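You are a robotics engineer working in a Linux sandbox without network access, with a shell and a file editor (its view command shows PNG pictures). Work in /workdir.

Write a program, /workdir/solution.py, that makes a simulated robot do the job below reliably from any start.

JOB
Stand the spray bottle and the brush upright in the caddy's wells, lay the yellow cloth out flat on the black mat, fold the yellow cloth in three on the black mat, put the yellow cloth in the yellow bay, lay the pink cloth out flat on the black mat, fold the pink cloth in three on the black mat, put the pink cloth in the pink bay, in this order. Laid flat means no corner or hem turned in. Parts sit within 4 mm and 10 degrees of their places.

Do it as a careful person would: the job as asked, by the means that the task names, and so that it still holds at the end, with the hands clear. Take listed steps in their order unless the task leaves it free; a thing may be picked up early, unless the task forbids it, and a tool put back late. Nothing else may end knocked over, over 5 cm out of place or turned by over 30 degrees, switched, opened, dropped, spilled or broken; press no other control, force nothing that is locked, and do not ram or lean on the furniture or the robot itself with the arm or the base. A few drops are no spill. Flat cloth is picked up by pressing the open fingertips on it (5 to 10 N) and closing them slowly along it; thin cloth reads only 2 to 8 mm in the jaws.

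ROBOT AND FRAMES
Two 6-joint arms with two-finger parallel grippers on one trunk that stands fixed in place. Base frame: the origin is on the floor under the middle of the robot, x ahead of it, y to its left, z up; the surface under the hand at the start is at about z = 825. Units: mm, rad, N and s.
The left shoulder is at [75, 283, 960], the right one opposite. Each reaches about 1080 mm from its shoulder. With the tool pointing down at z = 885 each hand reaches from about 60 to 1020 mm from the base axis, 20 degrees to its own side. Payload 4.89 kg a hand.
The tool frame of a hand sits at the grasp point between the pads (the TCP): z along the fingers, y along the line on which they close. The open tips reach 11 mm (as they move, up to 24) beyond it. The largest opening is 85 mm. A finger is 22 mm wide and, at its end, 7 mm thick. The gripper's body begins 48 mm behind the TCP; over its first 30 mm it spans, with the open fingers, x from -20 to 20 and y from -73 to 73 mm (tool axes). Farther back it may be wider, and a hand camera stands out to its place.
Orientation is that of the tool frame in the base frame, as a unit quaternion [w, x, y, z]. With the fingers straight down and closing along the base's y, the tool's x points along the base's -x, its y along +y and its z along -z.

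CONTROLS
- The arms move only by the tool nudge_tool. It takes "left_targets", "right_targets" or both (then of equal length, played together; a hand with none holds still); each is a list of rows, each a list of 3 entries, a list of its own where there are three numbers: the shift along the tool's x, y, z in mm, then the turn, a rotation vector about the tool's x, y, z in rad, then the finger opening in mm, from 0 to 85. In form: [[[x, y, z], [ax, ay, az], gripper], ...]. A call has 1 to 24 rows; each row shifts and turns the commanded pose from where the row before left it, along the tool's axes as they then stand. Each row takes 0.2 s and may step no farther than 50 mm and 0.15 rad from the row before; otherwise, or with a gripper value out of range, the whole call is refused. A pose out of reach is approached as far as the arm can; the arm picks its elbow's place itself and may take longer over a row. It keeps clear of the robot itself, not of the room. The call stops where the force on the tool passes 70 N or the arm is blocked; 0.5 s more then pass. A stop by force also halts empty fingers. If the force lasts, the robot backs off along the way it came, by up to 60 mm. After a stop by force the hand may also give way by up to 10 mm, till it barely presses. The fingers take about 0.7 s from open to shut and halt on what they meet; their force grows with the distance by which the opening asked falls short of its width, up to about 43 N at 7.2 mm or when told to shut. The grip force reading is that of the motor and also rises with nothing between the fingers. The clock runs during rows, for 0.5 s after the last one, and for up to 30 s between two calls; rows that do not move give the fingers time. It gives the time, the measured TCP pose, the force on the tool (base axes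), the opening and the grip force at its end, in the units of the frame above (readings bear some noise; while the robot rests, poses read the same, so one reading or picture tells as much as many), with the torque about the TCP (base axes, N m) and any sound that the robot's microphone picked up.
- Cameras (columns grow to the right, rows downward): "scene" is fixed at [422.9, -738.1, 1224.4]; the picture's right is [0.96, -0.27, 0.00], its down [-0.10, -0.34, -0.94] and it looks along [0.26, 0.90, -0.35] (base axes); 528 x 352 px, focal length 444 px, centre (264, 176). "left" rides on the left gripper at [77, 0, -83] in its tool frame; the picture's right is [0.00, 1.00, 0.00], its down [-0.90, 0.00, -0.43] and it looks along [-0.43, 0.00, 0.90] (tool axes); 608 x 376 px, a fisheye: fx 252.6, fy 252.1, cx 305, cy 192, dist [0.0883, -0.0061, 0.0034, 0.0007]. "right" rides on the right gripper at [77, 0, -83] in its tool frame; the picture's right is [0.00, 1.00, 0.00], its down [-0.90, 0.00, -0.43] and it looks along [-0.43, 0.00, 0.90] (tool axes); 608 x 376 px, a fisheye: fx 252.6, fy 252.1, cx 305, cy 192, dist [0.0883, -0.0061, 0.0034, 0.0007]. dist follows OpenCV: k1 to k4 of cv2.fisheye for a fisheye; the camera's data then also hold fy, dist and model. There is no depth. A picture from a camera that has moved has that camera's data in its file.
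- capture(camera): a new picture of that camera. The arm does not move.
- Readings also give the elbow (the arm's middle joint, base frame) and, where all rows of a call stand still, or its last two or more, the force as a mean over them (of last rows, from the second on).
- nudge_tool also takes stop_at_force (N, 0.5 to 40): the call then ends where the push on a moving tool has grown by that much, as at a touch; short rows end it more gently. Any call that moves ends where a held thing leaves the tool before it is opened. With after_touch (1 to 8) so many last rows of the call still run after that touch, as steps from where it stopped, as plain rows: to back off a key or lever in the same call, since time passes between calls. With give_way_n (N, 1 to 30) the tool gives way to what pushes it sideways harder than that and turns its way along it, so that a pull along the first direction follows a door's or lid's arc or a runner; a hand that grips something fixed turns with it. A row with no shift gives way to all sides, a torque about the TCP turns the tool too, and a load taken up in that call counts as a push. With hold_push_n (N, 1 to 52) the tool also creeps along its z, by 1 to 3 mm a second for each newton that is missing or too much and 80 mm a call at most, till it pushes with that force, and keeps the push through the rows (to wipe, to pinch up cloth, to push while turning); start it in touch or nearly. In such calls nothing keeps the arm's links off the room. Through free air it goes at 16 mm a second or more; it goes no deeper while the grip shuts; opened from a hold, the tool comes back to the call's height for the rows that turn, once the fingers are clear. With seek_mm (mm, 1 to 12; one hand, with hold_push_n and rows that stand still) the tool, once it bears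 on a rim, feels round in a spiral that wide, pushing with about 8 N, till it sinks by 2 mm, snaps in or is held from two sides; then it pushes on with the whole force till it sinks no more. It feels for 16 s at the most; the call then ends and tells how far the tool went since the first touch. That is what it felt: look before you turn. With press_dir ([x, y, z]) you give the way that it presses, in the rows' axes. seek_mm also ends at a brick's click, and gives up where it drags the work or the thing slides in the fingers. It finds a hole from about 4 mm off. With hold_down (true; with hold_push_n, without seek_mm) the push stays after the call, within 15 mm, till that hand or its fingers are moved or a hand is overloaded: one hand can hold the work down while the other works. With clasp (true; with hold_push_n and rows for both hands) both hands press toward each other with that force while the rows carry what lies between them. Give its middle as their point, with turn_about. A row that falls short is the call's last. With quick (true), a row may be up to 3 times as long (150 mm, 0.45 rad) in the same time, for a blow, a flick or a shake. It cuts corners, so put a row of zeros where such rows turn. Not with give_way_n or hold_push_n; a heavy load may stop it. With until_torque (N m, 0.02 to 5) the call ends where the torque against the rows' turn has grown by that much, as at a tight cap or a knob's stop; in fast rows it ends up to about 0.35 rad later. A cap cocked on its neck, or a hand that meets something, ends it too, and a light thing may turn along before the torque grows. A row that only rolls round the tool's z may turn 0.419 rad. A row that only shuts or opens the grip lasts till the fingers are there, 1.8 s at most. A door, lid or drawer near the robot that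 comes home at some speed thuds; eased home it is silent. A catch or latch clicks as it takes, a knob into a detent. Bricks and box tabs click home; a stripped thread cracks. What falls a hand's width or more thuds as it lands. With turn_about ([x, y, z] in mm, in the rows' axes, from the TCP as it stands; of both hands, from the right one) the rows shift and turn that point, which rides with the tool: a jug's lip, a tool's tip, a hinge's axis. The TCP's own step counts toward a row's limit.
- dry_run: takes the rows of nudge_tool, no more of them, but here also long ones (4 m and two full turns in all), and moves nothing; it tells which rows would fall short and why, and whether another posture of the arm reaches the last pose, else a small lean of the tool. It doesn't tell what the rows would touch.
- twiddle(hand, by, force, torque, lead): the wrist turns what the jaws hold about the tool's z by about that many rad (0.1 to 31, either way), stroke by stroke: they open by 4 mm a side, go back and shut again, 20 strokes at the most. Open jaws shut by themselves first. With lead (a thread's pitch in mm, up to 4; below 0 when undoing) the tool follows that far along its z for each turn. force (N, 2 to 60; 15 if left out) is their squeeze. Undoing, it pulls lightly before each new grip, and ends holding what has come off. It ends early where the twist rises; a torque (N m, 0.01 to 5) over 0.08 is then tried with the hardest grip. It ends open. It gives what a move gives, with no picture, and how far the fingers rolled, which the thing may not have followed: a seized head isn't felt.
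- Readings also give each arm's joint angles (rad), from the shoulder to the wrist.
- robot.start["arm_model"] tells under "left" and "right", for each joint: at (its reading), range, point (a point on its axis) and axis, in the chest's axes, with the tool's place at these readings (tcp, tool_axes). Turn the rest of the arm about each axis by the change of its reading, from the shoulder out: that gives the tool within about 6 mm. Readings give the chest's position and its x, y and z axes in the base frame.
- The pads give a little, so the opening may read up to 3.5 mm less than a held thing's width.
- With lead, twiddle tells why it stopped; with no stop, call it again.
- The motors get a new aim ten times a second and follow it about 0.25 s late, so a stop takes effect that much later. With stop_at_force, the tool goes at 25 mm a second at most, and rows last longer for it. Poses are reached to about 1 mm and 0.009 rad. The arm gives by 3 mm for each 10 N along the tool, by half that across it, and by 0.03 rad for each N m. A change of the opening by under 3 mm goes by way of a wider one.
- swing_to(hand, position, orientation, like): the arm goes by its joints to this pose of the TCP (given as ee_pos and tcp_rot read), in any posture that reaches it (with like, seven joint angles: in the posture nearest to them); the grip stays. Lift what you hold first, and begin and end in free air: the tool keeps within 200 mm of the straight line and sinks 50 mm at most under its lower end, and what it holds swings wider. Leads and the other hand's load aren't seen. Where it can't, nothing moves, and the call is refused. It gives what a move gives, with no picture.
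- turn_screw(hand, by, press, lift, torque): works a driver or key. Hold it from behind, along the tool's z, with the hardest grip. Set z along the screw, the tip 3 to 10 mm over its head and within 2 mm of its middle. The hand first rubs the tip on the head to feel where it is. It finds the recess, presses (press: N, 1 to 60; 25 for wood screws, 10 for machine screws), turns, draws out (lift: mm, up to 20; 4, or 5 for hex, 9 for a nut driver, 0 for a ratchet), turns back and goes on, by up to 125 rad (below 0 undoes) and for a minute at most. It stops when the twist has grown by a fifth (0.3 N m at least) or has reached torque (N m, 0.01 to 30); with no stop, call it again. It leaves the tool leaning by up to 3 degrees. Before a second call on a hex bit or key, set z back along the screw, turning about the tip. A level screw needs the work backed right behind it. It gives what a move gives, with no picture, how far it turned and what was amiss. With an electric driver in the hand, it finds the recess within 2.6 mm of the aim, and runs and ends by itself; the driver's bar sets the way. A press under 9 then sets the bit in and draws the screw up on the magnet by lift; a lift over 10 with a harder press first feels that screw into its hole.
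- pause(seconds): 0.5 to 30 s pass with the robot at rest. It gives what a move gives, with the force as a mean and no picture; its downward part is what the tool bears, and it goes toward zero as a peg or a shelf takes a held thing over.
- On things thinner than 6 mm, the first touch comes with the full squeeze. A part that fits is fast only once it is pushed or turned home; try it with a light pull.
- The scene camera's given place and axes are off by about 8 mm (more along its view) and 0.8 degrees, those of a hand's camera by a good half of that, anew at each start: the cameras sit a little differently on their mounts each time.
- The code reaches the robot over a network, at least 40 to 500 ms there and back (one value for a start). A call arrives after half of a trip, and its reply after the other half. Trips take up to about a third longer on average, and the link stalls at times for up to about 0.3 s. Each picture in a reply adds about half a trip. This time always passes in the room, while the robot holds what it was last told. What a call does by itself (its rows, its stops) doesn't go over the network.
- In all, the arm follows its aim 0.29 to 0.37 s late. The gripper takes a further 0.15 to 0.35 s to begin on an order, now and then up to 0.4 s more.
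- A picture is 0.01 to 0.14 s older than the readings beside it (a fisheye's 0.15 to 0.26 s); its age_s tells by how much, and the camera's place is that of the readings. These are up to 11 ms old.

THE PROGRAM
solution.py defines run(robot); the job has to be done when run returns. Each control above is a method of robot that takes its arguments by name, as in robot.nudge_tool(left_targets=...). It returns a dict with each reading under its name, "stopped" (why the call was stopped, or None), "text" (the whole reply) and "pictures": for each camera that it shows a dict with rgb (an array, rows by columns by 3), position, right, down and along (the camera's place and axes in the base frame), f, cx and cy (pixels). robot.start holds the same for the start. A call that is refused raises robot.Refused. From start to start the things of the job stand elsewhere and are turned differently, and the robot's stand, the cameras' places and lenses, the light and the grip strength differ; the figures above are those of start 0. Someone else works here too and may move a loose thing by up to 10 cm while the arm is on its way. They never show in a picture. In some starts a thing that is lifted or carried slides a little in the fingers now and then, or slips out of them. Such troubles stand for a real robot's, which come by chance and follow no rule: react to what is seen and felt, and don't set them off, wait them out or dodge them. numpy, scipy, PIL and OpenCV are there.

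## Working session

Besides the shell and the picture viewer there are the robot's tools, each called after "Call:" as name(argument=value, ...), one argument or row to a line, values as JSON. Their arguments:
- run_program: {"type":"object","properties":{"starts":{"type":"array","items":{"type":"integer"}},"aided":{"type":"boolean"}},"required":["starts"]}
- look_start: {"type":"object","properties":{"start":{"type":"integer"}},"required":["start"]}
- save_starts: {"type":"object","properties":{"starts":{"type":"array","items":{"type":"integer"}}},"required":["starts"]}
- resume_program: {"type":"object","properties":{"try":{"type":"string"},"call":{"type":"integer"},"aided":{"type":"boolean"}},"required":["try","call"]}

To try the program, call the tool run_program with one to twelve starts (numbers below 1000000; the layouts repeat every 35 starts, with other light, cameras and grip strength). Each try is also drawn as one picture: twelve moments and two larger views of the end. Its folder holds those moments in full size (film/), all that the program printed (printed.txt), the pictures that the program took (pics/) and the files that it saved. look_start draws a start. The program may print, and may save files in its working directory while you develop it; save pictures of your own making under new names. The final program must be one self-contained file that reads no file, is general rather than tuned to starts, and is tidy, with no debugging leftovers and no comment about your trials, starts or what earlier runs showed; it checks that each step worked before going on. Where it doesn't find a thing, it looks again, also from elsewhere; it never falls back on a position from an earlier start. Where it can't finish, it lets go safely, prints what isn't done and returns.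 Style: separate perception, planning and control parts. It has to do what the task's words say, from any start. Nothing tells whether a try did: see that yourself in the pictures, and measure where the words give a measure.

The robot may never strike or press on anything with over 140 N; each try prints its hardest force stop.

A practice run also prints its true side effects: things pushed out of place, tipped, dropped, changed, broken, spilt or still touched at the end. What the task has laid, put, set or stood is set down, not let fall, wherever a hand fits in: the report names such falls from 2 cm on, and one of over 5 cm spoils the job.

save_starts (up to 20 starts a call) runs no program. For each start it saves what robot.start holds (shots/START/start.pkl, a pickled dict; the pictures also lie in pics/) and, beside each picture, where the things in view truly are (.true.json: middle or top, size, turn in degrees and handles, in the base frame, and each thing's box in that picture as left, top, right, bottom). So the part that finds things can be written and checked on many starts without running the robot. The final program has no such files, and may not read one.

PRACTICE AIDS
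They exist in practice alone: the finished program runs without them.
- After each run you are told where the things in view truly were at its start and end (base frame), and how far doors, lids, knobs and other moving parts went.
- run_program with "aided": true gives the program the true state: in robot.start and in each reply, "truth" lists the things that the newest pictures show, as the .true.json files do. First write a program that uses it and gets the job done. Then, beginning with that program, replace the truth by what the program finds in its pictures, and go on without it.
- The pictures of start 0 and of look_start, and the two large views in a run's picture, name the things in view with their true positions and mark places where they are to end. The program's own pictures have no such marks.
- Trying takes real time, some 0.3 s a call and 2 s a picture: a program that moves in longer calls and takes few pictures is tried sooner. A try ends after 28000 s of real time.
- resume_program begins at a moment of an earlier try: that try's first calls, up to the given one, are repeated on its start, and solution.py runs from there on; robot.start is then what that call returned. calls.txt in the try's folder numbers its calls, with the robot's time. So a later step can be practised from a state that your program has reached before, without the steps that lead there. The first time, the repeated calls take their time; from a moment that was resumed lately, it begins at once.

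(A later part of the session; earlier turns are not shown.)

```bash
cd /workdir && cat src/51_things_job.py src/52_cloth_job.py
```

```text
# ----------------------------------------------------------------------------
# The job: the bottle and the brush into their wells
# ----------------------------------------------------------------------------

GOOD_MATCH, MOST_TRIES = 0.55, 7
# Where the left hand stands to look for them, and the way it looks.
LOOKOUTS = (((-90, 300), U), ((-90, 140), U), ((-90, 400), U), ((60, 300), U), ((-60, -20), U), ((0, 230), V),
            ((120, 100), U), ((0, 380), -V), ((100, -40), U))
SPARE_PLACE, FAR_ASIDE = (20.0, 20.0), (240.0, -420.0)


class ThingsJob:
    def __init__(self, scene):
        self.scene, self.hands, self.mat, self.obstacles = scene, scene.hands, scene.mat, scene.obstacles
        self.work, self.planner = ThingHand(scene.hands, scene.mat), HoldPlanner(scene.obstacles)
        self.sightings, self.heaps = {}, np.zeros((0, 4))

    # Looking

    def _note(self, thing, sighting):
        self.sightings[thing.name] = sighting
        self.obstacles.note(thing, sighting)

    def _spot(self, view):
        """Notes the things that a view shows; gives their sightings by name."""
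        shades, seen = Shades(view), {}
        for thing in THINGS:
            sighting = find_thing(shades, thing, self.scene.floor_at)
            if sighting and sighting.match > GOOD_MATCH:
                seen[thing.name] = sighting
                self._note(thing, sighting)
                shades.strike_off(thing, sighting)
            log('   spot', thing.name, sighting and (sighting.foot.round(1), sighting.axis.round(2), round(sighting.match, 2)))
        return seen

    def _note_heaps(self, view):
        outlines = [find_cloth(view, self.mat, colour, lambda u, v: v > MAT_SIDE / 2 + 50 * (u > 150), (60, 300), h=12.0)
                    for colour in DYES]
        rims = [self.mat.world(outline.points[::12])[:, :2] for outline in outlines if outline]
        if rims:
            self.heaps = np.array([(x, y, TABLE_Z + 45, 2.0) for x, y in np.concatenate(rims)])

    def _search(self, thing):
        """Looks for a thing from one place after another, till it and all others are found."""
        found = None
        for k, (place, look) in enumerate(LOOKOUTS):
            pose = Pose(self.mat.world(place, 240.0), self.mat.yaw + heading(look), OPEN, UPRIGHT)
            self.work.alone(LEFT, within_reach(LEFT, pose))
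            view = self.hands.look(LEFT)
            if k == 0:
                self._note_heaps(view)
            found = self._spot(view).get(thing.name, found)
            if found and (len(self.sightings) == len(THINGS) or k >= 2):
                return found
        raise Failed(f"the {thing.name} was not found")

    def _still_there(self, thing, sighting, shades):
        """The sighting made exact with one more picture; None if that shows the thing gone from there."""
        shades.append(Shades(self.hands.look(LEFT)))
        near = refine(shades[-1:], thing, sighting, 2.0, 0.5)
        log('   near', near.foot.round(1), round(near.match, 2))
        if near.match < 0.35:
            return None
        return refine(shades, thing, near, 1.0, 0.125) if norm(near.foot - sighting.foot) < 4 else near

    def _lean_in_well(self, thing, view):
        """How far a thing leans in its well; None if it isn't there."""
        shades, foot = Shades(view), self.obstacles.caddy.world(thing.well)
        tilt, match = climb(lambda x: shades.match(thing, Sighting(foot, unit(np.r_[x, 100.0])), WELL_DEPTH + 8),
                            (0.0, 0.0), 4.0, 0.5)
        log('   inwell', thing.name, tilt, round(match, 2))
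        return np.arctan(norm(tilt) / 100) if match > 0.45 else None

    # Doing

    def stand_in_well(self, thing):
        for _ in range(MOST_TRIES):
            view = self.scene.measure_caddy()
            caddy, lean = self.obstacles.caddy, self._lean_in_well(thing, view)
            if lean is not None and lean < deg(7):
                self._note(thing, Sighting(caddy.world(thing.well), UP))
                return
            well = find_well(view, caddy, thing)
            well = caddy.world(thing.well) if well is None else well
            sighting = self._search(thing) if lean is None else Sighting(well, UP)
            if sighting.axis[2] > 0.5:
                self._move_to_well(thing, sighting, well)
            elif self.planner.can_right(thing, sighting):
                self._stand_up(thing, sighting)
            else:
                self._lay_handy(thing, sighting)
        raise Failed(f"the {thing.name} could not be stood in its well")

    def _take(self, thing, sighting, pose_for):
        """Grips a thing, looking again over it and beside it. Gives its last sighting; None if it has none."""
        work, shades = self.work, []
        work.over(pose_for(sighting))
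        sighting = self._still_there(thing, sighting, shades)
        if sighting is None:
            return None
        self._note(thing, sighting)
        pose = pose_for(sighting)
        arrived = work.reach_down(pose)
        sighting = self._still_there(thing, sighting, shades) or sighting
        if arrived and norm(pose_for(sighting).p - pose.p) < 5 and work.shut_on(thing):
            return sighting
        work.let_go(thing, pose.grip)
        return None

    def _move_to_well(self, thing, sighting, well):
        work, planner = self.work, self.planner
        hold, end_yaw = planner.placing(thing, well, HOLDS[thing.name])
        yaw = planner.picking(thing, hold, sighting.foot, end_yaw, self.heaps)
        log('PICK', thing.name, sighting.foot.round(1), np.degrees([hold.tilt, yaw, end_yaw]).round())
        sighting = self._take(thing, sighting, lambda seen: holding_pose(hold, seen.foot, yaw))
        if sighting is None:
            return
        ahead = (holding_pose(hold, sighting.foot, yaw).p - self.hands.pos(LEFT))[:2] @ direction(yaw)
        log('   ahead %.1f' % ahead, sighting.foot.round(1))
        well = well - np.r_[ahead * direction(end_yaw), 0.0]
        if DEBUG_drop(self, thing, hold, sighting, yaw): return
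        if work.carry(thing, planner.carrying(thing, hold, (sighting.foot, yaw), (well, end_yaw), self.heaps)):
            if not work.insert(thing, holding_pose(hold, well, end_yaw)._replace(grip=0.0)) and work.has(thing):
                self._stand_aside(thing, hold, well, end_yaw)
        work.let_go(thing, thing.width + 22)

    def _stand_aside(self, thing, hold, foot, yaw):
        """Takes the held thing to a free place on the mat and lowers it there."""
        spare = self.mat.world(SPARE_PLACE)
        end_yaw = self.planner.placing(thing, spare, [hold])[1]
        if self.work.carry(thing, self.planner.carrying(thing, hold, (foot, yaw), (spare, end_yaw), self.heaps)):
            self.work.lower(holding_pose(hold, spare, end_yaw)._replace(grip=0.0), 25.0)

    def _stand_up(self, thing, sighting):
        """Takes a thing that lies, turns it upright and stands it on the mat."""
        log('RIGHTING', thing.name, sighting.foot.round(), sighting.axis.round(2))
        self.work.travel({RIGHT: self.work.parked(RIGHT)._replace(p=self.mat.world(FAR_ASIDE, 200.0))})
        if self._take(thing, sighting, lambda seen: self.planner.across(thing, seen, RIGHTING_TILT)):
            lifted = raised(self.hands.aim[LEFT], 130.0)
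            hold = Hold(0.45 * thing.length, RIGHTING_TILT, thing.width + 26.0)
            if self.work.carry(thing, [lifted, lifted._replace(lean=-lifted.lean)]):
                self._stand_aside(thing, hold, lifted.p, lifted.yaw)
            self.work.let_go(thing, hold.opening)

    def _lay_handy(self, thing, sighting):
        """Takes a thing that lies awkwardly and lays it on the mat, across the arm's way."""
        log('HANDY', thing.name, sighting.foot.round(), sighting.axis.round(2))
        if self._take(thing, sighting, lambda seen: self.planner.across(thing, seen, 0.0)):
            aim, spare = self.hands.aim[LEFT], self.mat.world(SPARE_PLACE, 2.0)
            yaw = arm_heading(LEFT, spare) + np.copysign(np.pi / 2, aim.yaw - arm_heading(LEFT, aim.p))
            laid = Pose(spare, yaw, 0.0, turned(aim.lean, yaw - aim.yaw))
            if self.work.carry(thing, [raised(aim, CLEAR), raised(laid, CLEAR)]):
                self.work.lower(laid, 20.0)
            self.work.let_go(thing, thing.width + 26.0)


# ----------------------------------------------------------------------------
# The job: one cloth from its heap to its bay
# ----------------------------------------------------------------------------

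MOST_LAYS, MOST_ROUNDS = 14, 4
SEARCH_PLACES = ((0.0, 290.0), (200.0, 310.0), (0.0, 0.0), (100.0, 400.0))
STRIP_WIDTH, STRIP_MARGIN, SCOOP_GAP, THREE_LAYERS = 84.0, 28.0, 4.0, 3.0


class ClothJob:
    def __init__(self, scene, colour):
        self.scene, self.hands, self.mat, self.colour = scene, scene.hands, scene.mat, colour
        self.planner = Planner(scene.mat, scene.obstacles)
        self.work = ClothHands(scene.hands, self.planner)
        self.rng, self.last_seen = np.random.default_rng(VAR), None

    # Looking

    def _on_table(self, u, v):
        """Where cloth can lie outside the caddy, whose floors have the cloths' colours."""
        local = self.planner.obstacles.caddy.local(self.mat.world(np.stack([u, v], -1)))
        return (u > -175) & (np.abs(local[..., :2]) > CADDY_SIZE / 2 + 1).any(-1)

    def _look(self, centre, looks):
        """The cloth's outline in a picture from above a place."""
        hand = RIGHT if centre[1] < 170 else LEFT
        centre = np.asarray(centre, float)
        goals = {hand: self.planner.view(hand, centre, looks if hand == RIGHT else (U,), self.hands.aim[hand].yaw)}
        if OTHER[hand] not in self.work.held:
            goals[OTHER[hand]] = self.work.parked(OTHER[hand])
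        self.work.travel(goals)
        outline = find_cloth(self.hands.look(hand), self.mat, self.colour, self._on_table, centre)
        if outline: log('view', _n[0], 'area %.0f' % outline.area, 'hid %d' % outline.hidden.sum(), [(int(k.at[0]), int(k.at[1]), int(100 * k.trust)) for k in outline.corners if k.trust > 0.1])
        return outline

    def survey(self):
        """The cloth's whole outline, looked for where it was last and then everywhere."""
        for place in ([] if self.last_seen is None else [self.last_seen]) + list(SEARCH_PLACES):
            outline = self._look(place, (U, -U) if 80 < place[1] else (U, V, -U, -V))
            if outline is None:
                continue
            if outline.hidden.sum() > 10 or norm(outline.centre - place) > 110:
                long_way = np.argmax(np.ptp(outline.points, axis=0))
                outline = self._look(outline.centre, ((V, -V), (U, -U))[long_way]) or outline
            self.last_seen = outline.centre
            return outline
        raise Failed(f"the {self.colour} cloth was not found")

    # Laying out

    def lay_flat(self):
        """Lays the cloth out, again and again, till it is seen to lie flat; gives its box."""
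        vain = 0
        for _ in range(MOST_LAYS):
            box = Box(self.survey())
            if box.spread():
                box, vain = self._smooth(box), 0
            if box.flat() or DEBUG_enough(self, box):
                return box
            vain += 1
            self._lay_anew(box.outline, vain % 3 > 0)
        raise Failed(f"the {self.colour} cloth would not lie flat")

    def _lay_anew(self, outline, by_hem):
        """Takes the cloth by both ends of a hem, at once or one by one, and lays it out."""
        work = self.work
        lay = by_hem and self.planner.hem(outline, self.rng)
        if lay:
            log('HEM', [(p.at.round(), round(p.trust, 2)) for p in lay.pinches.values()], lay.lane.drag, kinds(lay))
            self._take(lay.pinches)
        else:
            pinch = self.planner.single(outline, self.rng)
            if pinch is None:
                raise Failed(f"the {self.colour} cloth lies out of reach")
            log('ONE', pinch.at.round(), round(pinch.trust, 2), np.degrees(norm(pinch.lean)).round())
            work.travel({RIGHT: work.parked(RIGHT)})
            self._take({LEFT: pinch})
        for offset in deg([0, 50, -50]):
            if list(work.held) != [LEFT]:
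                break
            work.travel({RIGHT: work.parked(RIGHT)})
            self.last_seen = np.array([0.0, 130.0])
            if not work.trail_out(self.planner.trail_turn(work.grip(LEFT), offset)[0]) or work.held[LEFT].trust < 0.45:
                break
            lay = self._take_second((0.0, 0.0), (V,), True)
            if lay and lay.lane is DIAGONAL_LANE:
                work.lay_out(lay)
                work.let_go([h for h in work.held if h == RIGHT])
                lay = LEFT in work.held and self._take_second((60.0, 0.0), (U, V), False)
        if len(work.held) == 2:
            work.lay_out(lay)
            self.last_seen = np.zeros(2)
        work.set_down()

    def _take(self, pinches):
        """Pinches corners; a hand that comes up empty looks again and tries once more."""
        if self.work.pinch(pinches):
            return
        for hand in [h for h in pinches if h not in self.work.held]:
            old = pinches[hand]
            self.hands.move({hand: self.planner.pose(old, 70.0)._replace(grip=OPEN)})
            outline = find_cloth(self.hands.look(hand), self.mat, self.colour, self._on_table, old.at, 110)
            near = [c for c in (outline.corners if outline else []) if norm(c.at - old.at) < 50]
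            corner = max(near, key=lambda c: c.trust, default=None)
            options = self.planner.corner_pinches(hand, corner, len(pinches) == 1) if corner else []
            options = [p for p in options if abs(p.yaw - old.yaw) < 0.5]
            log('RETRY', hand, corner and round(corner.trust, 2), len(options))
            if options:
                self.work.pinch({hand: old._replace(at=options[0].at + 3 * old.inward)})

    def _take_second(self, place, looks, may_be_opposite):
        """Takes another corner with the right hand while the left holds one; gives the lay for the two."""
        outline = self._look(place, looks)
        lay = outline and self.planner.second(outline, self.work.grip(LEFT), may_be_opposite)
        if lay:
            log('DIAG' if lay.lane is DIAGONAL_LANE else 'SECOND', lay.pinches[RIGHT].at.round(), round(lay.pinches[RIGHT].trust, 2), 'd', round(norm(lay.pinches[RIGHT].at - lay.pinches[LEFT].at)), lay.lane.drag, kinds(lay), np.degrees(norm(lay.pinches[LEFT].lean)).round())
            self.hands.move({LEFT: Pose(lean=lay.pinches[LEFT].lean)})
            self._take({RIGHT: lay.pinches[RIGHT]})
        return lay if RIGHT in self.work.held else None

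    def _smooth(self, box):
        """Rolls out the turned corners of a spread cloth and draws it square on the mat; gives its last box."""
        unrolled = []
        for attempt in range(7):
            DEBUG_box(self, box)
            blunt = box.blunt_corners()
            if box.flat() or not box.spread() or len(blunt) > 2 or attempt == 6 or any(unrolled.count(s) > 1 for s in blunt):
                break
            if blunt and (attempt or box.outline.area > 0.93 * CLOTH_SIDE ** 2):
                signs = min(blunt, key=unrolled.count)
                log('UNROLL', signs, box.creased_at(signs))
                moves = unrolling_moves(box, signs, box.creased_at(signs))
                unrolled.append(signs)
            else:
                moves = (attempt % 2 and stretching_moves(box)) or smoothing_moves(box)
                log('SLIDE', [(h[0], at.round(), d.round()) for h, (at, d) in moves.items()])
            self.work.slide(moves)
            self.last_seen = np.zeros(2)
            box = Box(self.survey())
        return box

    # Folding

    def fold_in_three(self, box):
        """Pleats the flat cloth a third of the way across and lays that pleat on the far hem, so that the thirds
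        lie on one another. Gives the strip's box, None if the fold went wrong."""
        across, sixth = box.axes[0], box.size[0] / 6
        rims = {h: Corner(box.hem_point(1, SIDE[h], -sixth) - SIDE[h] * CORNER_MARGIN * box.axes[1], across, 1.0) for h in HANDS}
        pinches = self.planner.pair(rims, 0.0, CORNER_OPENING)
        if not pinches or not self.work.pinch(pinches):
            self.work.undo_pinch(list(self.work.held))
            return None
        self.work.fold_over(box.point((sixth, 0)), across)
        self.last_seen = box.point((2 * sixth, 0))
        box = Box(self.survey())
        DEBUG_folded(self, 'FOLDED', box)
        return box if box.folded_to(STRIP_WIDTH) or DEBUG_lenient(self) else None

    # Putting away

    def _bay(self):
        caddy = self.scene.obstacles.caddy
        return Frame(caddy.world(BAYS[self.colour]), caddy.yaw)

    def _scoop(self, box):
        """Takes the strip's near edge with all its layers: the outer fingers start on the mat beside it."""
        a, b = box.axes
        pinches = {}
        for hand in HANDS:
            rim = Corner(box.hem_point(0, -1, SIDE[hand] * (box.size[1] / 2 - STRIP_MARGIN)), a, 1.0)
            options = self.planner.pinches(hand, rim, SCOOP_OPENING / 2 - SCOOP_GAP, SCOOP_OPENING)
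            if not options:
                return False
            pinches[hand] = min(options, key=lambda p: direction(p.yaw - self.mat.yaw) @ b)
        log('STRIP', SCOOP_OPENING, SCOOP_STEP)
        self.work.pinch(pinches, SCOOP_STEP)
        for h in HANDS: DEBUG_snap(self.hands, h, 'scoop')
        return min(self.hands.width(h) for h in HANDS) > THREE_LAYERS

    def _strip_in_bay(self):
        """Looks down on the bay; gives the strip that lies there, if any."""
        self.scene.measure_caddy(BAYS[self.colour] + 77 * U)
        strip = find_strip(self.scene.caddy_view, self._bay())
        log('INBAY', strip and (strip.centre.round(1), strip.size.round(), round(np.degrees(strip.angle), 1)), DEBUG_true(self, self._bay()))
        return strip

    def put_away(self, box):
        """Carries the strip to its bay. True if it is seen to lie there."""
        work = self.work
        self.scene.measure_caddy()
        for _ in range(3):
            if self._scoop(box):
                break
            work.undo_pinch(list(work.held), 4.0, 2.0)
            box = Box(self.survey())
            DEBUG_folded(self, 'AGAIN', box)
            if not box.folded_to(STRIP_WIDTH) and not DEBUG_lenient(self):
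                return False
        else:
            return False
        bay = self._bay()
        places = {h: (work.where(h)[:2] - box.centre) @ box.axes.T - SIDE[h] * V for h in HANDS}
        work.carry_strip(bay, places, bay.yaw - self.mat.yaw - box.angle)
        work.bed_strip(bay, places)
        strip = self._strip_in_bay()
        if strip and norm(strip.centre) > 2.5:
            log('NUDGE')
            at = self.mat.local(bay.world(strip.centre))[:2]
            work.slide({RIGHT: (at, self.mat.local(bay.origin)[:2] - at)}, 3.0)
            strip = self._strip_in_bay()
        return True

    def do(self):
        for _ in range(MOST_ROUNDS):
            box = self.lay_flat(); say(self.hands, 'FLAT %s' % box.flat())
            box = self.fold_in_three(box)
            if box and self.put_away(box):
                return
        raise Failed(f"the {self.colour} cloth could not be folded and put in its bay")
```

```bash
cd /workdir && cat dev/dbg.py dev/e13.py dev/fake.py; diff old/src4/43_cloth_hands.py src/43_cloth_hands.py; diff old/src4/52_cloth_job.py src/52_cloth_job.py
```

```text
import time, json, os
T0 = time.time()
def truth(r, name):
    for t in r.get('truth') or []:
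        if t['name'] == name: return t
def log(*a):
    with open('log.txt', 'a') as f: print(*a, file=f)
def say(H, tag, *hs):
    r = H.reading
    log(tag, 't', r['t'], *[f"{h[0]} w{r[h + '_gripper_width']}" for h in hs], 'wall %.0f' % (time.time() - T0))
def load_view(f, hand=None, opening=85, mount=np.zeros(6)):
    p = json.load(open(f[:-4] + '.json')); p['rgb'] = cv2.imread(f)[..., ::-1].copy()
    return View(p, hand or ('left' if 'left' in f else 'right'), opening, mount)
np.set_printoptions(precision=2, suppress=True, linewidth=160)
_n = [0]
def DEBUG_outline(rgb, grid, o, tag=''):
    img = np.ascontiguousarray(rgb[..., ::-1]); step = grid[0, 1, 0] - grid[0, 0, 0]
    px = lambda p: (int((p[0] - grid[0, 0, 0]) / step), int((grid[0, 0, 1] - p[1]) / step))
    for p in o.points[::6]: cv2.circle(img, px(p), 1, (255, 255, 0))
    for p in o.points[o.hidden]: cv2.circle(img, px(p), 1, (255, 0, 255))
    for k in o.corners:
        cv2.line(img, px(k.at - 3 * k.inward), px(k.at - 14 * k.inward), (0, 0, 255), 2)
        cv2.putText(img, '%d' % (100 * k.trust), px(k.at - 22 * k.inward), 0, 1.1, (0, 200, 0), 3)
    cv2.putText(img, 'A=%d' % (o.area / 100), (5, img.shape[0] - 10), 0, 1.2, (0, 0, 255), 2)
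    _n[0] += 1
    cv2.imwrite('top_%02d%s.jpg' % (_n[0], tag), img)

def DEBUG_stop(H, part, arrived):
    st = H.reading['stopped']
    if st and 'as much as was asked' in st: return
    log('  !! SHORT', st, *[(h, p[-1].p.round(), round(float(np.degrees(p[-1].yaw))), H.pos(h), round(float(np.degrees(H.aim[h].yaw)))) for h, p in part.items()], H.reading['text'].split('chest axes')[-1][50:])
def variant(robot):
    x = round(float(robot.start['pictures']['left']['position'][0]))
    return {517: 0, 485: 1, 482: 2, 483: 2, 305: 3, 545: 4, 477: 5}.get(x, 0)
def DEBUG_follow(H, hand, path, here, askew, options):
    with open('follow.txt', 'a') as f:
        print(H.reading['t'], hand, 'err', (here.p - path[-1].p).round(1), 'askew %.3f' % askew, 'laststep %.0f' % (norm(path[-1].p - path[-2].p) if len(path) > 1 else -1), 'F', H.force(hand), options, bool(H.reading['stopped']), file=f)
def DEBUG_gap(H, paths):
    g = H.least_gap(paths)
    if g < 10: log('  !! GAP', round(g), 't', H.reading['t'])
_s = [0]
def DEBUG_snap(H, hand, tag):
    _s[0] += 1; cv2.imwrite('s%02d_%s_%s.jpg' % (_s[0], hand[0], tag), H.look(hand).rgb[40:310, 155:455, ::-1])

def DEBUG_level(H, hands, idle):
    for h in hands:
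        ax = direction(H.aim[h].yaw)
        log('   lvl', h[0], 'tilt %.1f' % (1000 * H.axes(h)[2, 1]), 'tq %.0f' % ((H.torque(h) - idle[h])[:2] @ ax), 'Fz %.1f' % H.force(h)[2], 'z %.1f' % (H.pos(h)[2] - 827 + tip_rise(H.aim[h].grip)))
def variant(robot): return int(robot.start['pictures']['left']['rgb'].astype(int).sum()) % 1009

def DEBUG_caddy(m, n, p, grow):
    side = {}
    for mi, ni, pi in zip(m, n, p): side.setdefault(('yp'[int(pi[0] > 0)], int(ni[0]), int(ni[1])), []).append(mi)
    log('   caddyfit grow %.2f' % grow, {''.join(map(str, k)): (round(float(np.median(v)), 1), len(v)) for k, v in sorted(side.items())})
def DEBUG_well(thing, circle, good): log('   wellfit', thing.name, circle.round(2), good.sum())

def DEBUG_strip(view, pixels, x, a, b):
    log('   stripfit', x, round(a, 2), b)
    _s[0] += 1; im = view.rgb[..., ::-1].copy(); cv2.imwrite('bay%02d.png' % _s[0], im)
def DEBUG_box(J, box):
    log('BOX', box.centre.round(), box.size.round(), round(np.degrees(box.angle), 1), [round(box.missing(s)) for s in BOX_CORNERS], [int(100 * box.tip(s).trust) for s in BOX_CORNERS], round(box.misfit(), 1), 'cr', len(box.outline.creases), 'A %.3f' % (box.outline.area / CLOTH_SIDE ** 2), DEBUG_true(J, J.mat))
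def kinds(lay): return ''.join('Q' if abs(turned(lay.pinches[h].inward, lay.turns[h]) @ lay.lane.left) > 0.7 else 'P' for h in HANDS)
def DEBUG_drop(*a): return False

LAST = {}
def DEBUG_watch(robot):
    class R:
        start, Refused = robot.start, robot.Refused
        def __getattr__(s, k): return getattr(robot, k)
        def capture(s, **k):
            r = robot.capture(**k); LAST['r'] = r; return r
    return R()
def DEBUG_true(J, F):
    t = truth(LAST.get('r', {}), J.colour + ' cloth')
    if not t: return ''
    c = F.local(t['corners']); c = c[np.argsort(np.arctan2(*(c - c.mean(0))[:, 1::-1].T))]
    return 'TRUE %s top %.0f %s' % (F.local(t['centre']).round(1), t['top_z'] - F.origin[2], ' '.join('%.0f,%.0f,%.0f' % tuple(p) for p in c))
def DEBUG_folded(J, tag, box):
    log(tag, box.centre.round(1), box.size.round(), round(np.degrees(box.angle), 1), round(box.misfit(), 1), box.folded_to(STRIP_WIDTH), DEBUG_true(J, J.mat))

def DEBUG_enough(J, box):
    t = J.hands.reading['t'] - J.t0
    if t > 260 and not box.spread(): raise Failed('time')
    return t > 190 and box.spread()
def DEBUG_lenient(J): return True
def run(robot):
    global VAR, SCOOP_OPENING, SCOOP_STEP, ARC
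    robot = DEBUG_watch(robot); VAR = variant(robot)
    H = Hands(robot)
    try:
        S = Scene(H); J = ThingsJob(S)
        for thing in THINGS:
            J.stand_in_well(thing); say(H, 'DONE ' + thing.name)
        for k, colour in enumerate(DYES):
            if H.reading['t'] > 480: break
            ARC = (0.8, 0.55)[(VAR // 4 + k) % 2]
            log('CLOTH', colour, ARC); J = ClothJob(S, colour); J.t0 = H.reading['t']
            for _ in range(2):
                box = J.lay_flat(); say(H, 'FLAT %s' % box.flat())
                box = J.fold_in_three(box)
                if box: break
            else: raise Failed('fold')
            def pick(n):
                global SCOOP_OPENING, SCOOP_STEP
                SCOOP_OPENING, SCOOP_STEP = ((40., 2.), (48., 3.2), (40., 3.2), (48., 2.))[(VAR + 2 * k + n) % 4]
            pick(0)
            if J._scoop(box):
                bay = Frame(J.mat.world((30, 0)), J.mat.yaw)
                places = {h: (J.work.where(h)[:2] - box.centre) @ box.axes.T - SIDE[h] * V for h in HANDS}
                J.work.carry_strip(bay, places, -box.angle); J.work.bed_strip(bay, places)
                J.last_seen = np.array([30., 0]); box = Box(J.survey()); DEBUG_folded(J, 'BEDDED', box)
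            else:
                J.work.undo_pinch(list(J.work.held), 4.0, 2.0); box = Box(J.survey()); DEBUG_folded(J, 'UNDONE', box)
            pick(1)
            J.put_away(box); say(H, 'DONE ' + colour)
    except Failed as e: log('FAILED', e)
    say(H, 'end')
"""Runs solution.py against a kinematic stand-in, with pictures redrawn from a flat drawing, to catch plain bugs."""
import sys, pickle, os, glob, json
exec(open('/workdir/solution.py').read())
class Fake:
    class Refused(Exception): pass
    def __init__(s, start, states):
        s.start = pickle.load(open('/workdir/shots/%d/start.pkl' % start, 'rb')); s.r = {k: v for k, v in s.start.items() if k != 'pictures'}
        s.p = {h: np.array(s.r[h + '_ee_pos'], float) for h in HANDS}; s.R = {h: Rotation.from_quat([0, 1, 0, 0]).as_matrix() for h in HANDS}
        T = {t['name']: t for c in ('scene', 'left', 'right') for t in json.load(open(f'/workdir/shots/{start}/pics/000_{c}.true.json'))['things']}
        s.r['stopped'] = None; s.r['text'] = ''; s.calls = 0; s.states = states; s.M = Frame(T['black mat']['top'], deg(-45)); s.C = Frame(s.M.world((302, 27.6), 2), deg(-45))
        s.things = {th.name: [np.r_[T[n]['centre'][:2], 825.], UP.copy()] for th, n in ((BOTTLE, 'screen spray bottle'), (BRUSH, 'dusting brush'))}; s.held = None
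        s.pinkat = s.M.local(T['pink cloth']['centre'])[:2]; s.worst = 99
        s.start = dict(s.start); s.start['pictures'] = {h: s.capture(h, s.start)['pictures'][h] for h in HANDS}
    def floor(s, p):
        for th in THINGS:
            if norm((s.C.world(th.well) - p)[:2]) < 2.5: return 829.
            if norm((s.C.world(th.well) - p)[:2]) < 25: return 853.5
        return 827. if np.abs(s.M.local(p)[:2]).max() < 153 else 825.
    def nudge_tool(s, **k):
        s.calls += 1; n = None; s.r['stopped'] = None
        if k.get('stop_at_force') == 1.2:
            m = int(max(1, (215 - norm(s.p[LEFT] - s.p[RIGHT])) / 6)); k = {x: v[:m] for x, v in k.items() if 'targets' in x}; s.r['stopped'] = 'as much as was asked'
        for h in HANDS:
            rows = k.get(h + '_targets')
            if not rows: continue
            assert len(rows) <= 24 and n in (None, len(rows)); n = len(rows)
            for d, t, g in rows:
                assert norm(d) <= 50 and norm(t) <= 0.15 and 0 <= g <= 85, (d, t, g)
                s.p[h] = s.p[h] + s.R[h] @ d; s.R[h] = s.R[h] @ Rotation.from_rotvec(t).as_matrix()
                y, l = yaw_and_lean(s.R[h])
                tip = s.p[h] + 24 * s.R[h][:, 2]; st = norm(wrist(h, tip, l)[1] - SHOULDER[h])
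                if st > 800: log('  !! REACH', h, s.M.local(tip).round(), round(st))
                if k.get('stop_at_force') == 1.2 and len([1 for x in HANDS if k.get(x + '_targets')]) == 2 and h == RIGHT and norm(s.p[LEFT] - s.p[RIGHT]) > 200: break
                for th in THINGS:
                    f, a = s.things[th.name]
                    if h == LEFT and s.held and s.held[0] is th:
                        f, a = s.things[th.name] = [s.p[h] + s.R[h] @ s.held[1], s.R[h] @ s.held[2]]
                        if g > th.width:
                            s.held = None
                            if f[2] > s.floor(f) + 15: s.things[th.name] = [np.r_[f[:2], s.floor(f) + th.width / 2], np.r_[direction(f[0]), 0]]
                            else: s.things[th.name] = [np.r_[f[:2], s.floor(f)], UP.copy()]
                        elif k.get('stop_at_force') and f[2] < s.floor(f): s.r['stopped'] = 'as much as was asked'
                    elif h == LEFT and g < th.width and norm(np.cross(tip - f, a)) < 12 and 10 < (tip - f) @ a < th.length:
                        f = f - s.R[h][:, 1] * ((f - tip) @ s.R[h][:, 1]); s.held = (th, s.R[h].T @ (f - s.p[h]), s.R[h].T @ a)
                    else:
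                        c, r = hand_balls(h, Pose(tip, y, g, l)); tc, tr = thing_balls(th, f, a)
                        gap = (norm(c[:, None] - tc) - r[:, None] - tr).min()
                        if gap < -3 and norm(np.cross(tip - f, a)) > 15: log('  !! HIT', h, th.name, round(gap), s.M.local(tip).round())
                if s.r['stopped'] and k.get('stop_at_force'): break
            x, y, z, w = Rotation.from_matrix(s.R[h]).as_quat()
            s.r[h + '_ee_pos'] = s.p[h].round(1).tolist(); s.r[h + '_tcp_rot'] = [w, x, y, z]
            s.r[h + '_gripper_width'] = s.held[0].width - 2 if s.held and h == LEFT else max(g, 2.5 if 'STRIP' not in open('log.txt').read().split('CLOTH')[-1] else 5.0)
        s.r['t'] += 0.2 * n + 0.5
        return dict(s.r)
    def pause(s, seconds): return dict(s.r)
    def capture(s, camera, start=None):
        h = camera; pic = dict(s.start['pictures'][h]); R = s.R[h]
        pic.update(position=s.p[h] + R @ [77, 0, -83], right=R @ [0, 1, 0], down=R @ unit([-0.9, 0, -0.43]), along=R @ unit([-0.43, 0, 0.9]))
        v = View(pic, h, 85); px = np.stack(np.meshgrid(np.arange(608), np.arange(376)), -1)
        ray = v.ray(px); on = lambda F, hh: F.local(v.place + ray * (F.origin[2] + hh - v.place[2]) / ray[..., 2:])[..., :2]
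        q = on(s.M, 0); img = np.full((376, 608, 3), 200, np.uint8); img[(np.abs(q) < 153).all(-1)] = 55
        RGB = {'yellow': (190, 150, 30), 'pink': (190, 90, 130)}
        c0, c1, c2 = on(s.C, 0), on(s.C, 22), on(s.C, 24.5)
        for name, b in BAYS.items(): img[(np.abs(c0 - b) < BAY_SIZE / 2).all(-1) & (np.abs(c1 - b) < BAY_SIZE / 2).all(-1)] = RGB[name]
        for th in THINGS: img[norm(c2 - th.well) < th.bore / 2] = 110
        for name, poly in s.states(s).items():
            top = np.zeros((2400, 2400), np.uint8); cv2.fillPoly(top, [np.int32(np.array(poly, float) * 2 + 1000)], 1)
            i = np.clip(q * 2 + 1000, 0, 2399).astype(int); img[top[i[..., 1], i[..., 0]] > 0] = RGB[name] if s.M.local(s.C.origin)[0] - 122 > np.mean(poly, 0)[0] or np.mean(poly, 0)[1] > 200 else np.array(RGB[name]) * 1.15
        for th in sorted(THINGS, key=lambda th: -norm(s.things[th.name][0] - v.place)):
            f, a = s.things[th.name]; ac = unit(np.cross(a, [.6, 0, .8])); ring = direction(np.arange(0, 6.28, .2)).T @ np.array([ac, np.cross(a, ac)])
            for lo, hi, r, sh in sorted(th.parts, key=lambda p: -abs((p[0] + p[1]) / 2 - (v.place - f) @ a)):
                pts = v.project(np.concatenate([f + e * a + r * ring for e in (lo, hi)]))
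                cv2.fillConvexPoly(img, cv2.convexHull(np.int32(pts * 16)), {BLUE: (40, 80, 160), DARK: (35, 35, 35), PALE: (190, 190, 190)}[sh], cv2.LINE_AA, 4)
        pic['rgb'] = cv2.GaussianBlur(img, (0, 0), 0.7); return {'pictures': {h: pic}}
def states(s):
    parts = (open('log.txt').read() if os.path.exists('log.txt') else '').split('CLOTH')[1:] + ['', '']
    def one(t, heap, bay):
        if t.count(' over') > 1: return np.array([(-41, -123), (41, -123), (41, 123), (-41, 123)]) + (302, 27.6) + BAYS[bay]
        if t.count(' flipped') == 1: return [(41, -123), (123, -123), (123, 123), (41, 123)]
        if t.count(' flipped') == 1: return np.array([(-41, -123), (123, -123), (123, 123), (-41, 123)]) * (-1 if 'SIDE 1' in t else 1, 1)
        if t.count('taut') > 2 and t.count('UNROLL') > 2: return [(-123, -123), (123, -123), (123, 123), (-123, 123)]
        if t.count('taut') > 1: return [(-123, -123), (100, -123), (123, -100), (123, 123), (-123, 123)]
        if 'taut' in t: return [(-100, 190), (-100, -130), (74, 30)]
        if 'trailed' in t: return [(-10, 275), (-60, 130), (-60, 60), (0, 0), (60, 60), (60, 130)]
        return heap
    heap = np.array([(-103, 268), (-50, 235), (50, 235), (70, 330), (-75, 320)])
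    return {'yellow': one(parts[0], heap, 'yellow'), 'pink': one(parts[1], heap - (0, 290) + s.pinkat, 'pink')}
if __name__ == '__main__':
    d = '/tmp/f%s' % sys.argv[1]; os.makedirs(d, exist_ok=True); os.chdir(d); os.system('rm -f *; touch log.txt')
    f = Fake(int(sys.argv[1]), states)
    if len(sys.argv) > 2: variant = lambda r: int(sys.argv[2])
    run(f); print(sys.argv[1:], 'calls', f.calls, 't', round(f.r['t']), [(f.C.local(p).round(1)) for p, a in f.things.values()], [l.strip() for l in open('log.txt') if '!!' in l or 'FAIL' in l][:4])
11a12,16
> def step_tilt(step, opening):
>     """The hand's tilt that sets one fingertip so much higher than the other."""
>     return min(step / (opening + 7), 0.2)
> 
> 
36,37c41,43
<     def _work_jaws(self, openings, shifts, push):
<         """Goes through openings while pressing down; each hand shifts by so much per mm of opening."""
---
>     def _work_jaws(self, openings, shifts, push, step_up=0.0):
>         """Goes through openings while pressing down. Each hand shifts by so much per mm of opening,
>         and tilts so that the finger which stands still is step_up higher than the other."""
46c52,53
<                 paths[hand].append(start._replace(p=start.p + offset - sink * UP, grip=opening))
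---
>                 tilt = (step_tilt(step_up, start.grip) - step_tilt(step_up, opening)) * self.mat.along(unit(shift))[:2]
>                 paths[hand].append(Pose(start.p + offset - sink * UP, start.yaw, opening, start.lean + tilt))
49,50c56,62
<     def pinch(self, pinches, floor=0.0):
<         """Presses open fingertips on the cloth and draws the outer one in. True if all hold it."""
---
>     def pinch(self, pinches, thickness=0.0):
>         """Presses open fingertips on the cloth and draws the outer one in. True if all hold it.
> 
>         With a thickness, the inner finger stands on so much cloth and the outer one beside it.
>         """
>         pinches = {h: p._replace(lean=p.lean + step_tilt(thickness, p.opening) * self.mat.along(p.inward)[:2])
>                    for h, p in pinches.items()}
52c64
<         self.hands.move({h: self.planner.pose(p, floor + 4.0) for h, p in pinches.items()}, step=20.0)
---
>         self.hands.move({h: self.planner.pose(p, thickness + 4.0) for h, p in pinches.items()}, step=20.0)
55c67
<                         {h: -p.inward / 2 for h, p in pinches.items()}, PINCH_PUSH)
---
>                         {h: -p.inward / 2 for h, p in pinches.items()}, PINCH_PUSH, thickness)
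58c70
<         self.hands.move({h: self._at(h, floor + 14.0)._replace(lean=p.lean) for h, p in pinches.items()}, step=10.0)
---
>         self.hands.move({h: self._at(h, thickness + 14.0)._replace(lean=p.lean) for h, p in pinches.items()}, step=10.0)
88,95d99
<     def sweep_open(self, hands, floor=0.0):
<         """Lets go of a rim that was turned over and brushes its edge on, away from the cloth."""
<         if hands:
<             self.hands.move({h: self._at(h, floor + 5) for h in hands}, step=8.0)
<             self.hands.move({h: Pose(grip=30.0) for h in hands})
<             self.hands.move({h: self._at(h, floor + 5, 55 * self.grip(h).inward) for h in hands}, step=8.0)
<             self._lift_off(hands)
< 
100c104
<         self.hands.press({h: [self.hands.aim[h]] * 3 + path for h, path in paths.items()}, STROKE_PUSH)
---
>         self.hands.press({h: [self.hands.aim[h]] * 4 + path for h, path in paths.items()}, STROKE_PUSH)
109c113
<         self.hands.move({h: self._at(h, floor + 4.0) for h in moves}, step=20.0)
---
>         self.hands.move({h: self._at(h, floor + 3.0) for h in moves}, step=20.0)
155c159,160
<             hands.move({h: Pose(pose.p) for h, pose in stage(CLOTH_SIDE + 10, *lane.way[0]).items()}, step=3.0, stop_at_force=1.2)
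---
>             widest = min(CLOTH_SIDE + 10, norm(lay.ends[LEFT] - lay.ends[RIGHT]) + 4)
>             hands.move({h: Pose(pose.p) for h, pose in stage(widest, *lane.way[0]).items()}, step=3.0, stop_at_force=1.2)
181,182c186,187
<     def turn_over(self, hinge, drag, floor):
<         """Carries the held hem over a line through hinge and lets it go on the far side."""
---
>     def fold_over(self, hinge, drag):
>         """Carries the held pleat over a line through hinge and lets it fall forward on the far side."""
187,188c192
<             goals[hand] = [Pose(self.mat.world(at + drag * (radius * (1 - np.cos(t)) - 6 * t / np.pi),
<                                                floor + 6 + 0.8 * radius * np.sin(t)))
---
>             goals[hand] = [Pose(self.mat.world(at + drag * (radius * (1 - np.cos(t)) - 4 * t / np.pi), 9 + ARC * radius * np.sin(t)))
192,194c196,199
<         kept = self.holding()
<         self.sweep_open(list(self.held), floor)
<         return kept
---
>         for h in HANDS: DEBUG_snap(self.hands, h, 'flip')
>         self.hands.move({h: [self._at(h, 9.0, opening / 2 * drag)._replace(grip=opening) for opening in (10.0, 20.0, 30.0)]
>                          for h in HANDS}, rest=1)
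>         self._lift_off(HANDS)
9,11c9
< HEM_OPENING, HEM_INSET, HEM_MARGIN = 32.0, 16.0, 18.0
< FIRST_FLAP, STRIP_WIDTH = 78.0, 84.0
< STRIP_MARGIN, THREE_LAYERS = 28.0, 3.0
---
> STRIP_WIDTH, STRIP_MARGIN, SCOOP_GAP, THREE_LAYERS = 84.0, 28.0, 4.0, 3.0
139c137
<                 moves = smoothing_moves(box)
---
>                 moves = (attempt % 2 and stretching_moves(box)) or smoothing_moves(box)
149,165c147,159
<         """Folds both sides of the flat cloth over its middle; gives the strip's box, None if a fold went wrong."""
<         for side, floor, width in ((-1, 2.0, CLOTH_SIDE - FIRST_FLAP), (1, 4.0, STRIP_WIDTH)):
<             across = -side * box.axes[0]
<             rims = {h: Corner(box.hem_point(side, SIDE[h] * (box.size[1] / 2 - HEM_MARGIN)), across, 1.0) for h in HANDS}
<             pinches = self.planner.pair(rims, HEM_INSET, HEM_OPENING)
<             if not self.work.pinch(pinches):
<                 self.work.pinch({h: p._replace(at=p.at + 6 * across) for h, p in pinches.items() if h not in self.work.held})
<             if len(self.work.held) < 2:
<                 self.work.undo_pinch(list(self.work.held))
<                 return None
<             self.work.turn_over(box.point((side * (width - box.size[0] / 2), 0)), across, floor)
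<             self.last_seen = box.centre
<             box = Box(self.survey())
<             log('FOLDED', box.centre.round(), box.size.round(), round(np.degrees(box.angle), 1), round(box.misfit(), 1), box.folded_to(width))
<             if not box.folded_to(width) and not DEBUG_lenient(self):
<                 return None
<         return box
---
>         """Pleats the flat cloth a third of the way across and lays that pleat on the far hem, so that the thirds
>         lie on one another. Gives the strip's box, None if the fold went wrong."""
>         across, sixth = box.axes[0], box.size[0] / 6
>         rims = {h: Corner(box.hem_point(1, SIDE[h], -sixth) - SIDE[h] * CORNER_MARGIN * box.axes[1], across, 1.0) for h in HANDS}
>         pinches = self.planner.pair(rims, 0.0, CORNER_OPENING)
>         if not pinches or not self.work.pinch(pinches):
>             self.work.undo_pinch(list(self.work.held))
>             return None
>         self.work.fold_over(box.point((sixth, 0)), across)
>         self.last_seen = box.point((2 * sixth, 0))
>         box = Box(self.survey())
>         DEBUG_folded(self, 'FOLDED', box)
>         return box if box.folded_to(STRIP_WIDTH) or DEBUG_lenient(self) else None
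178,183c172,178
<             rim = Corner(box.hem_point(-1, SIDE[hand] * (box.size[1] / 2 - STRIP_MARGIN)), a, 1.0)
<             options = self.planner.pinches(hand, rim, SCOOP_OPENING / 2 - 2, SCOOP_OPENING)
<             pinch = min(options, key=lambda p: direction(p.yaw - self.mat.yaw) @ b)
<             pinches[hand] = pinch._replace(lean=SCOOP_LEAN * self.mat.along(a)[:2])
<         log('STRIP', SCOOP_OPENING, SCOOP_LEAN)
<         self.work.pinch(pinches, floor=5.0)
---
>             rim = Corner(box.hem_point(0, -1, SIDE[hand] * (box.size[1] / 2 - STRIP_MARGIN)), a, 1.0)
>             options = self.planner.pinches(hand, rim, SCOOP_OPENING / 2 - SCOOP_GAP, SCOOP_OPENING)
>             if not options:
>                 return False
>             pinches[hand] = min(options, key=lambda p: direction(p.yaw - self.mat.yaw) @ b)
>         log('STRIP', SCOOP_OPENING, SCOOP_STEP)
>         self.work.pinch(pinches, SCOOP_STEP)
191c186
<         log('INBAY', strip and (strip.centre.round(1), strip.size.round(), round(np.degrees(strip.angle), 1)))
---
>         log('INBAY', strip and (strip.centre.round(1), strip.size.round(), round(np.degrees(strip.angle), 1)), DEBUG_true(self, self._bay()))
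203c198
<             log('AGAIN', box.centre.round(), box.size.round(), round(box.misfit(), 1))
---
>             DEBUG_folded(self, 'AGAIN', box)
216c211
<             work.slide({RIGHT: (at, self.mat.local(bay.origin)[:2] - at)}, 8.0)
---
>             work.slide({RIGHT: (at, self.mat.local(bay.origin)[:2] - at)}, 3.0)
```

```bash
cd /workdir && cat dev/pick.py dev/lg.sh; head -60 runs/018_start1115/log.txt | cut -c1-200; ls runs/018_start1115 runs/018_start1115/pics | grep -v json | head -70 | tr '\n' ' '
```

```text
import sys,cv2,numpy as np
# pick.py run size cols  start:k,k,k ...
run,sz,cols=sys.argv[1],int(sys.argv[2]),int(sys.argv[3]); ims=[]
for a in sys.argv[4:]:
    s,ks=a.split(':')
    for k in ks.split(','):
        im=cv2.imread(f'runs/{run}_start{s}/top_{int(k):02d}.jpg'); n=im.shape[0]; c=int(n*0.2)
        im=cv2.resize(im[c:n-c,c:n-c],(sz,sz),interpolation=cv2.INTER_AREA); cv2.putText(im,f'{s}:{k}',(2,13),0,0.45,(255,255,255),1); ims.append(im)
while len(ims)%cols: ims.append(0*ims[0])
cv2.imwrite('/tmp/a.png',np.vstack([np.hstack(ims[k:k+cols]) for k in range(0,len(ims),cols)]))
#!/bin/bash
# lg.sh run start... : compact cloth log
r=$1; shift
for s in "$@"; do echo -n "== $s: "; sed -n '/CLOTH/,$p' runs/${r}_start$s/log.txt | grep -v 'caddyfit\|CADDY\| shut\| trailed\| laid\|stripfit\| flipped\| over \| bedded' | sed -E 's/wall [0-9]*//; s/^view ([0-9]+).*/#\1/; s/ t [0-9.]+ ([lr] )/ \1/; s/array|np.float64//g; s/\.([] ,])/\1/g; s/[(),]//g; s/ +/ /g; s/\[ /[/g; s/^SLIDE.*/SL/; s/^ pinched/p/; s/^BOX (\[[^]]*\]) (\[[^]]*\]) [-0-9.]+ (\[[^]]*\]) (\[[^]]*\]) ([0-9.]+) cr ([0-9]+) A 0?/B\3\4 m\5 c\6 /; s/ [lr] w/ /g; s/^ taut ([0-9]+).*/T\1/; s/^(HEM|ONE|DIAG|SECOND) \[\[?[-0-9 ]*\]/\1/' | cut -c1-${W:-70} | tr '\n' ';'; echo; done
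CAL [541.8, 42.92, 827.0] , -44.924 , [[-2.44376, 2.6954, -7.66313, 0.00248, -0.00266, 0.00319], [6.52365, -0.57926, -3.88649, -0.0052, -0.00345, 0.00361]] # 0.09328036076177426
cal t 21.9 wall 53
   caddyfit grow -0.31 {'p-10': (0.4, 52), 'p0-1': (-0.2, 19), 'p01': (-0.1, 20), 'p10': (0.4, 53), 'y-10': (-0.2, 53), 'y0-1': (-0.3, 20), 'y01': (-0.4, 20), 'y10': (-0.2, 53)}
CADDY [ 775.4 -151.4  829. ] -44.94
   inwell spray bottle [0. 0.] 0.0
   wellfit spray bottle [ -59.78 -144.96   17.74] 36
   spot spray bottle (array([623.3, 248.6, 825. ]), array([0., 0., 1.]), np.float32(0.6))
   spot brush (array([667.9, 218.7, 825. ]), array([0., 0., 1.]), np.float32(0.61))
PICK spray bottle [623.3 248.6 825. ] [  0. -30. -40.]
   near [623.8 249.1 825. ] 0.72
   near [623.7 250.1 825. ] 0.73
 shut t 51.2 l w33.2 wall 107
   ahead -0.8 [623.7 249.7 825. ]
 carried t 57.4 l w19.3 wall 118
   caddyfit grow -0.53 {'p-10': (0.6, 52), 'p0-1': (-0.1, 19), 'p01': (-0.0, 20), 'p10': (0.3, 53), 'y-10': (-0.3, 53), 'y0-1': (-0.3, 20), 'y01': (-0.5, 20), 'y10': (-0.2, 53)}
CADDY [ 775.4 -151.3  829. ] -45.04
   inwell spray bottle [3. 4.] 0.2
   wellfit spray bottle [ -60.24 -144.72   19.23] 23
   spot spray bottle (array([658.5, 262.4, 825. ]), array([0., 0., 1.]), np.float32(0.15))
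   spot brush (array([668.2, 218. , 825. ]), array([0., 0., 1.]), np.float32(0.68))
   spot spray bottle (array([624. , 229.9, 825. ]), array([0., 0., 1.]), np.float32(0.16))
   spot brush (array([667.8, 218.3, 825. ]), array([0., 0., 1.]), np.float32(0.71))
   spot spray bottle (array([ 560.1, -145.2,  846. ]), array([ 0.52, -0.86,  0.  ]), np.float32(0.67))
   spot brush (array([668.4, 217.3, 825. ]), array([0., 0., 1.]), np.float32(0.73))
HANDY spray bottle [ 560. -145.  846.] [ 0.52 -0.86  0.  ]
   near [ 563.5 -148.8  846. ] 0.69
   near [ 558.8 -143.4  846. ] 0.62
   caddyfit grow -0.30 {'p-10': (0.5, 52), 'p0-1': (-0.2, 20), 'p01': (-0.0, 20), 'p10': (0.3, 53), 'y-10': (-0.2, 53), 'y0-1': (-0.3, 20), 'y01': (-0.3, 20), 'y10': (-0.2, 53)}
CADDY [ 774.7 -150.2  829. ] -45.41
   inwell spray bottle [3.5 2.5] 0.19
   wellfit spray bottle [ -60.   -145.12   18.04] 22
   spot spray bottle (array([658.2, 262.9, 825. ]), array([0., 0., 1.]), np.float32(0.15))
   spot brush (array([667.8, 217.6, 825. ]), array([0., 0., 1.]), np.float32(0.68))
   spot spray bottle (array([626.7, 232.1, 825. ]), array([0., 0., 1.]), np.float32(0.15))
   spot brush (array([667.8, 219.2, 825. ]), array([0., 0., 1.]), np.float32(0.71))
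   spot spray bottle (array([ 561.2, -144. ,  846. ]), array([ 0.53, -0.85,  0.  ]), np.float32(0.67))
   spot brush (array([668.6, 217.3, 825. ]), array([0., 0., 1.]), np.float32(0.72))
HANDY spray bottle [ 561. -144.  846.] [ 0.53 -0.85  0.  ]
   near [ 564.3 -146.1  846. ] 0.68
   near [ 559.2 -140.6  846. ] 0.63
   caddyfit grow -0.51 {'p-10': (0.7, 52), 'p0-1': (-0.1, 19), 'p01': (-0.1, 20), 'p10': (0.3, 53), 'y-10': (-0.2, 53), 'y0-1': (-0.3, 20), 'y01': (-0.2, 20), 'y10': (-0.2, 53)}
CADDY [ 774.4 -149.   829. ] -45.55
   inwell spray bottle [5. 7.] 0.17
   wellfit spray bottle [ -59.9  -145.09   17.97] 23
   spot spray bottle (array([659.4, 262.3, 825. ]), array([0., 0., 1.]), np.float32(0.15))
   spot brush (array([668.6, 217.9, 825. ]), array([0., 0., 1.]), np.float32(0.68))
   spot spray bottle (array([624.9, 230.5, 825. ]), array([0., 0., 1.]), np.float32(0.16))
   spot brush (array([667.5, 218.4, 825. ]), array([0., 0., 1.]), np.float32(0.72))
   spot spray bottle (array([ 559.3, -148.2,  846. ]), array([ 0.59, -0.81,  0.  ]), np.float32(0.68))
   spot brush (array([667.2, 216.3, 825. ]), array([0., 0., 1.]), np.float32(0.72))
HANDY spray bottle [ 559. -148.  846.] [ 0.59 -0.81  0.  ]
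   near [ 564.2 -146.2  846. ] 0.68
   near [ 558.9 -140.9  846. ] 0.62
   caddyfit grow -0.52 {'p-10': (0.7, 52), 'p0-1': (-0.1, 19), 'p01': (-0.2, 20), 'p10': (0.3, 53), 'y-10': (-0.3, 53), 'y0-1': (-0.3, 20), 'y01': (-0.2, 20), 'y10': (-0.2, 53)}
CADDY [ 774.  -147.9  829. ] -45.95
   inwell spray bottle [13.  6.] 0.13
   wellfit spray bottle [ -58.97 -145.55   17.49] 29
   spot spray bottle (array([659.2, 262.3, 825. ]), array([0., 0., 1.]), np.float32(0.15))
   spot brush (array([668.9, 218.9, 825. ]), array([0., 0., 1.]), np.float32(0.69))
   spot spray bottle (array([627. , 232.2, 825. ]), array([0., 0., 1.]), np.float32(0.16))
runs/018_start1115: calls.txt film film.png follow.txt log.txt pics printed.txt solution.py top_01.jpg top_02.jpg top_03.jpg top_04.jpg top_05.jpg top_06.jpg top_07.jpg top_08.jpg top_09.jpg top_10.jpg top_11.jpg top_12.jpg top_13.jpg top_14.jpg  runs/018_start1115/pics: 000_left.png 000_right.png 000_scene.png 003_left.png 006_left.png 008_right.png 011_right.png 014_right.png 016_left.png 019_left.png 023_left.png 031_right.png 034_left.png 037_left.png 039_left.png 042_left.png 046_left.png 051_right.png 054_left.png 057_left.png 059_left.png 062_left.png 066_left.png 071_right.png 073_left.png 076_left.png 078_left.png 081_left.png 085_left.png 090_right.png 092_left.png 094_left.png 097_left.png 099_left.png 103_left.png 107_right.png 110_left.png 112_left.png 114_left.png 117_left.png 120_left.png 125_right.png 127_left.png 129_left.png 132_left.png 
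```

```bash
cd /workdir && python3 - <<'E'
import cv2, numpy as np
fs=['runs/018_start1115/pics/031_right','runs/018_start1115/pics/039_left','runs/018_start1115/pics/042_left','runs/018_start1115/pics/046_left']
ims=[cv2.imread(f+'.png') for f in fs]
cv2.imwrite('/tmp/a.png',np.vstack([np.hstack(ims[:2]),np.hstack(ims[2:])]))
E
```

```text
(no output)
```

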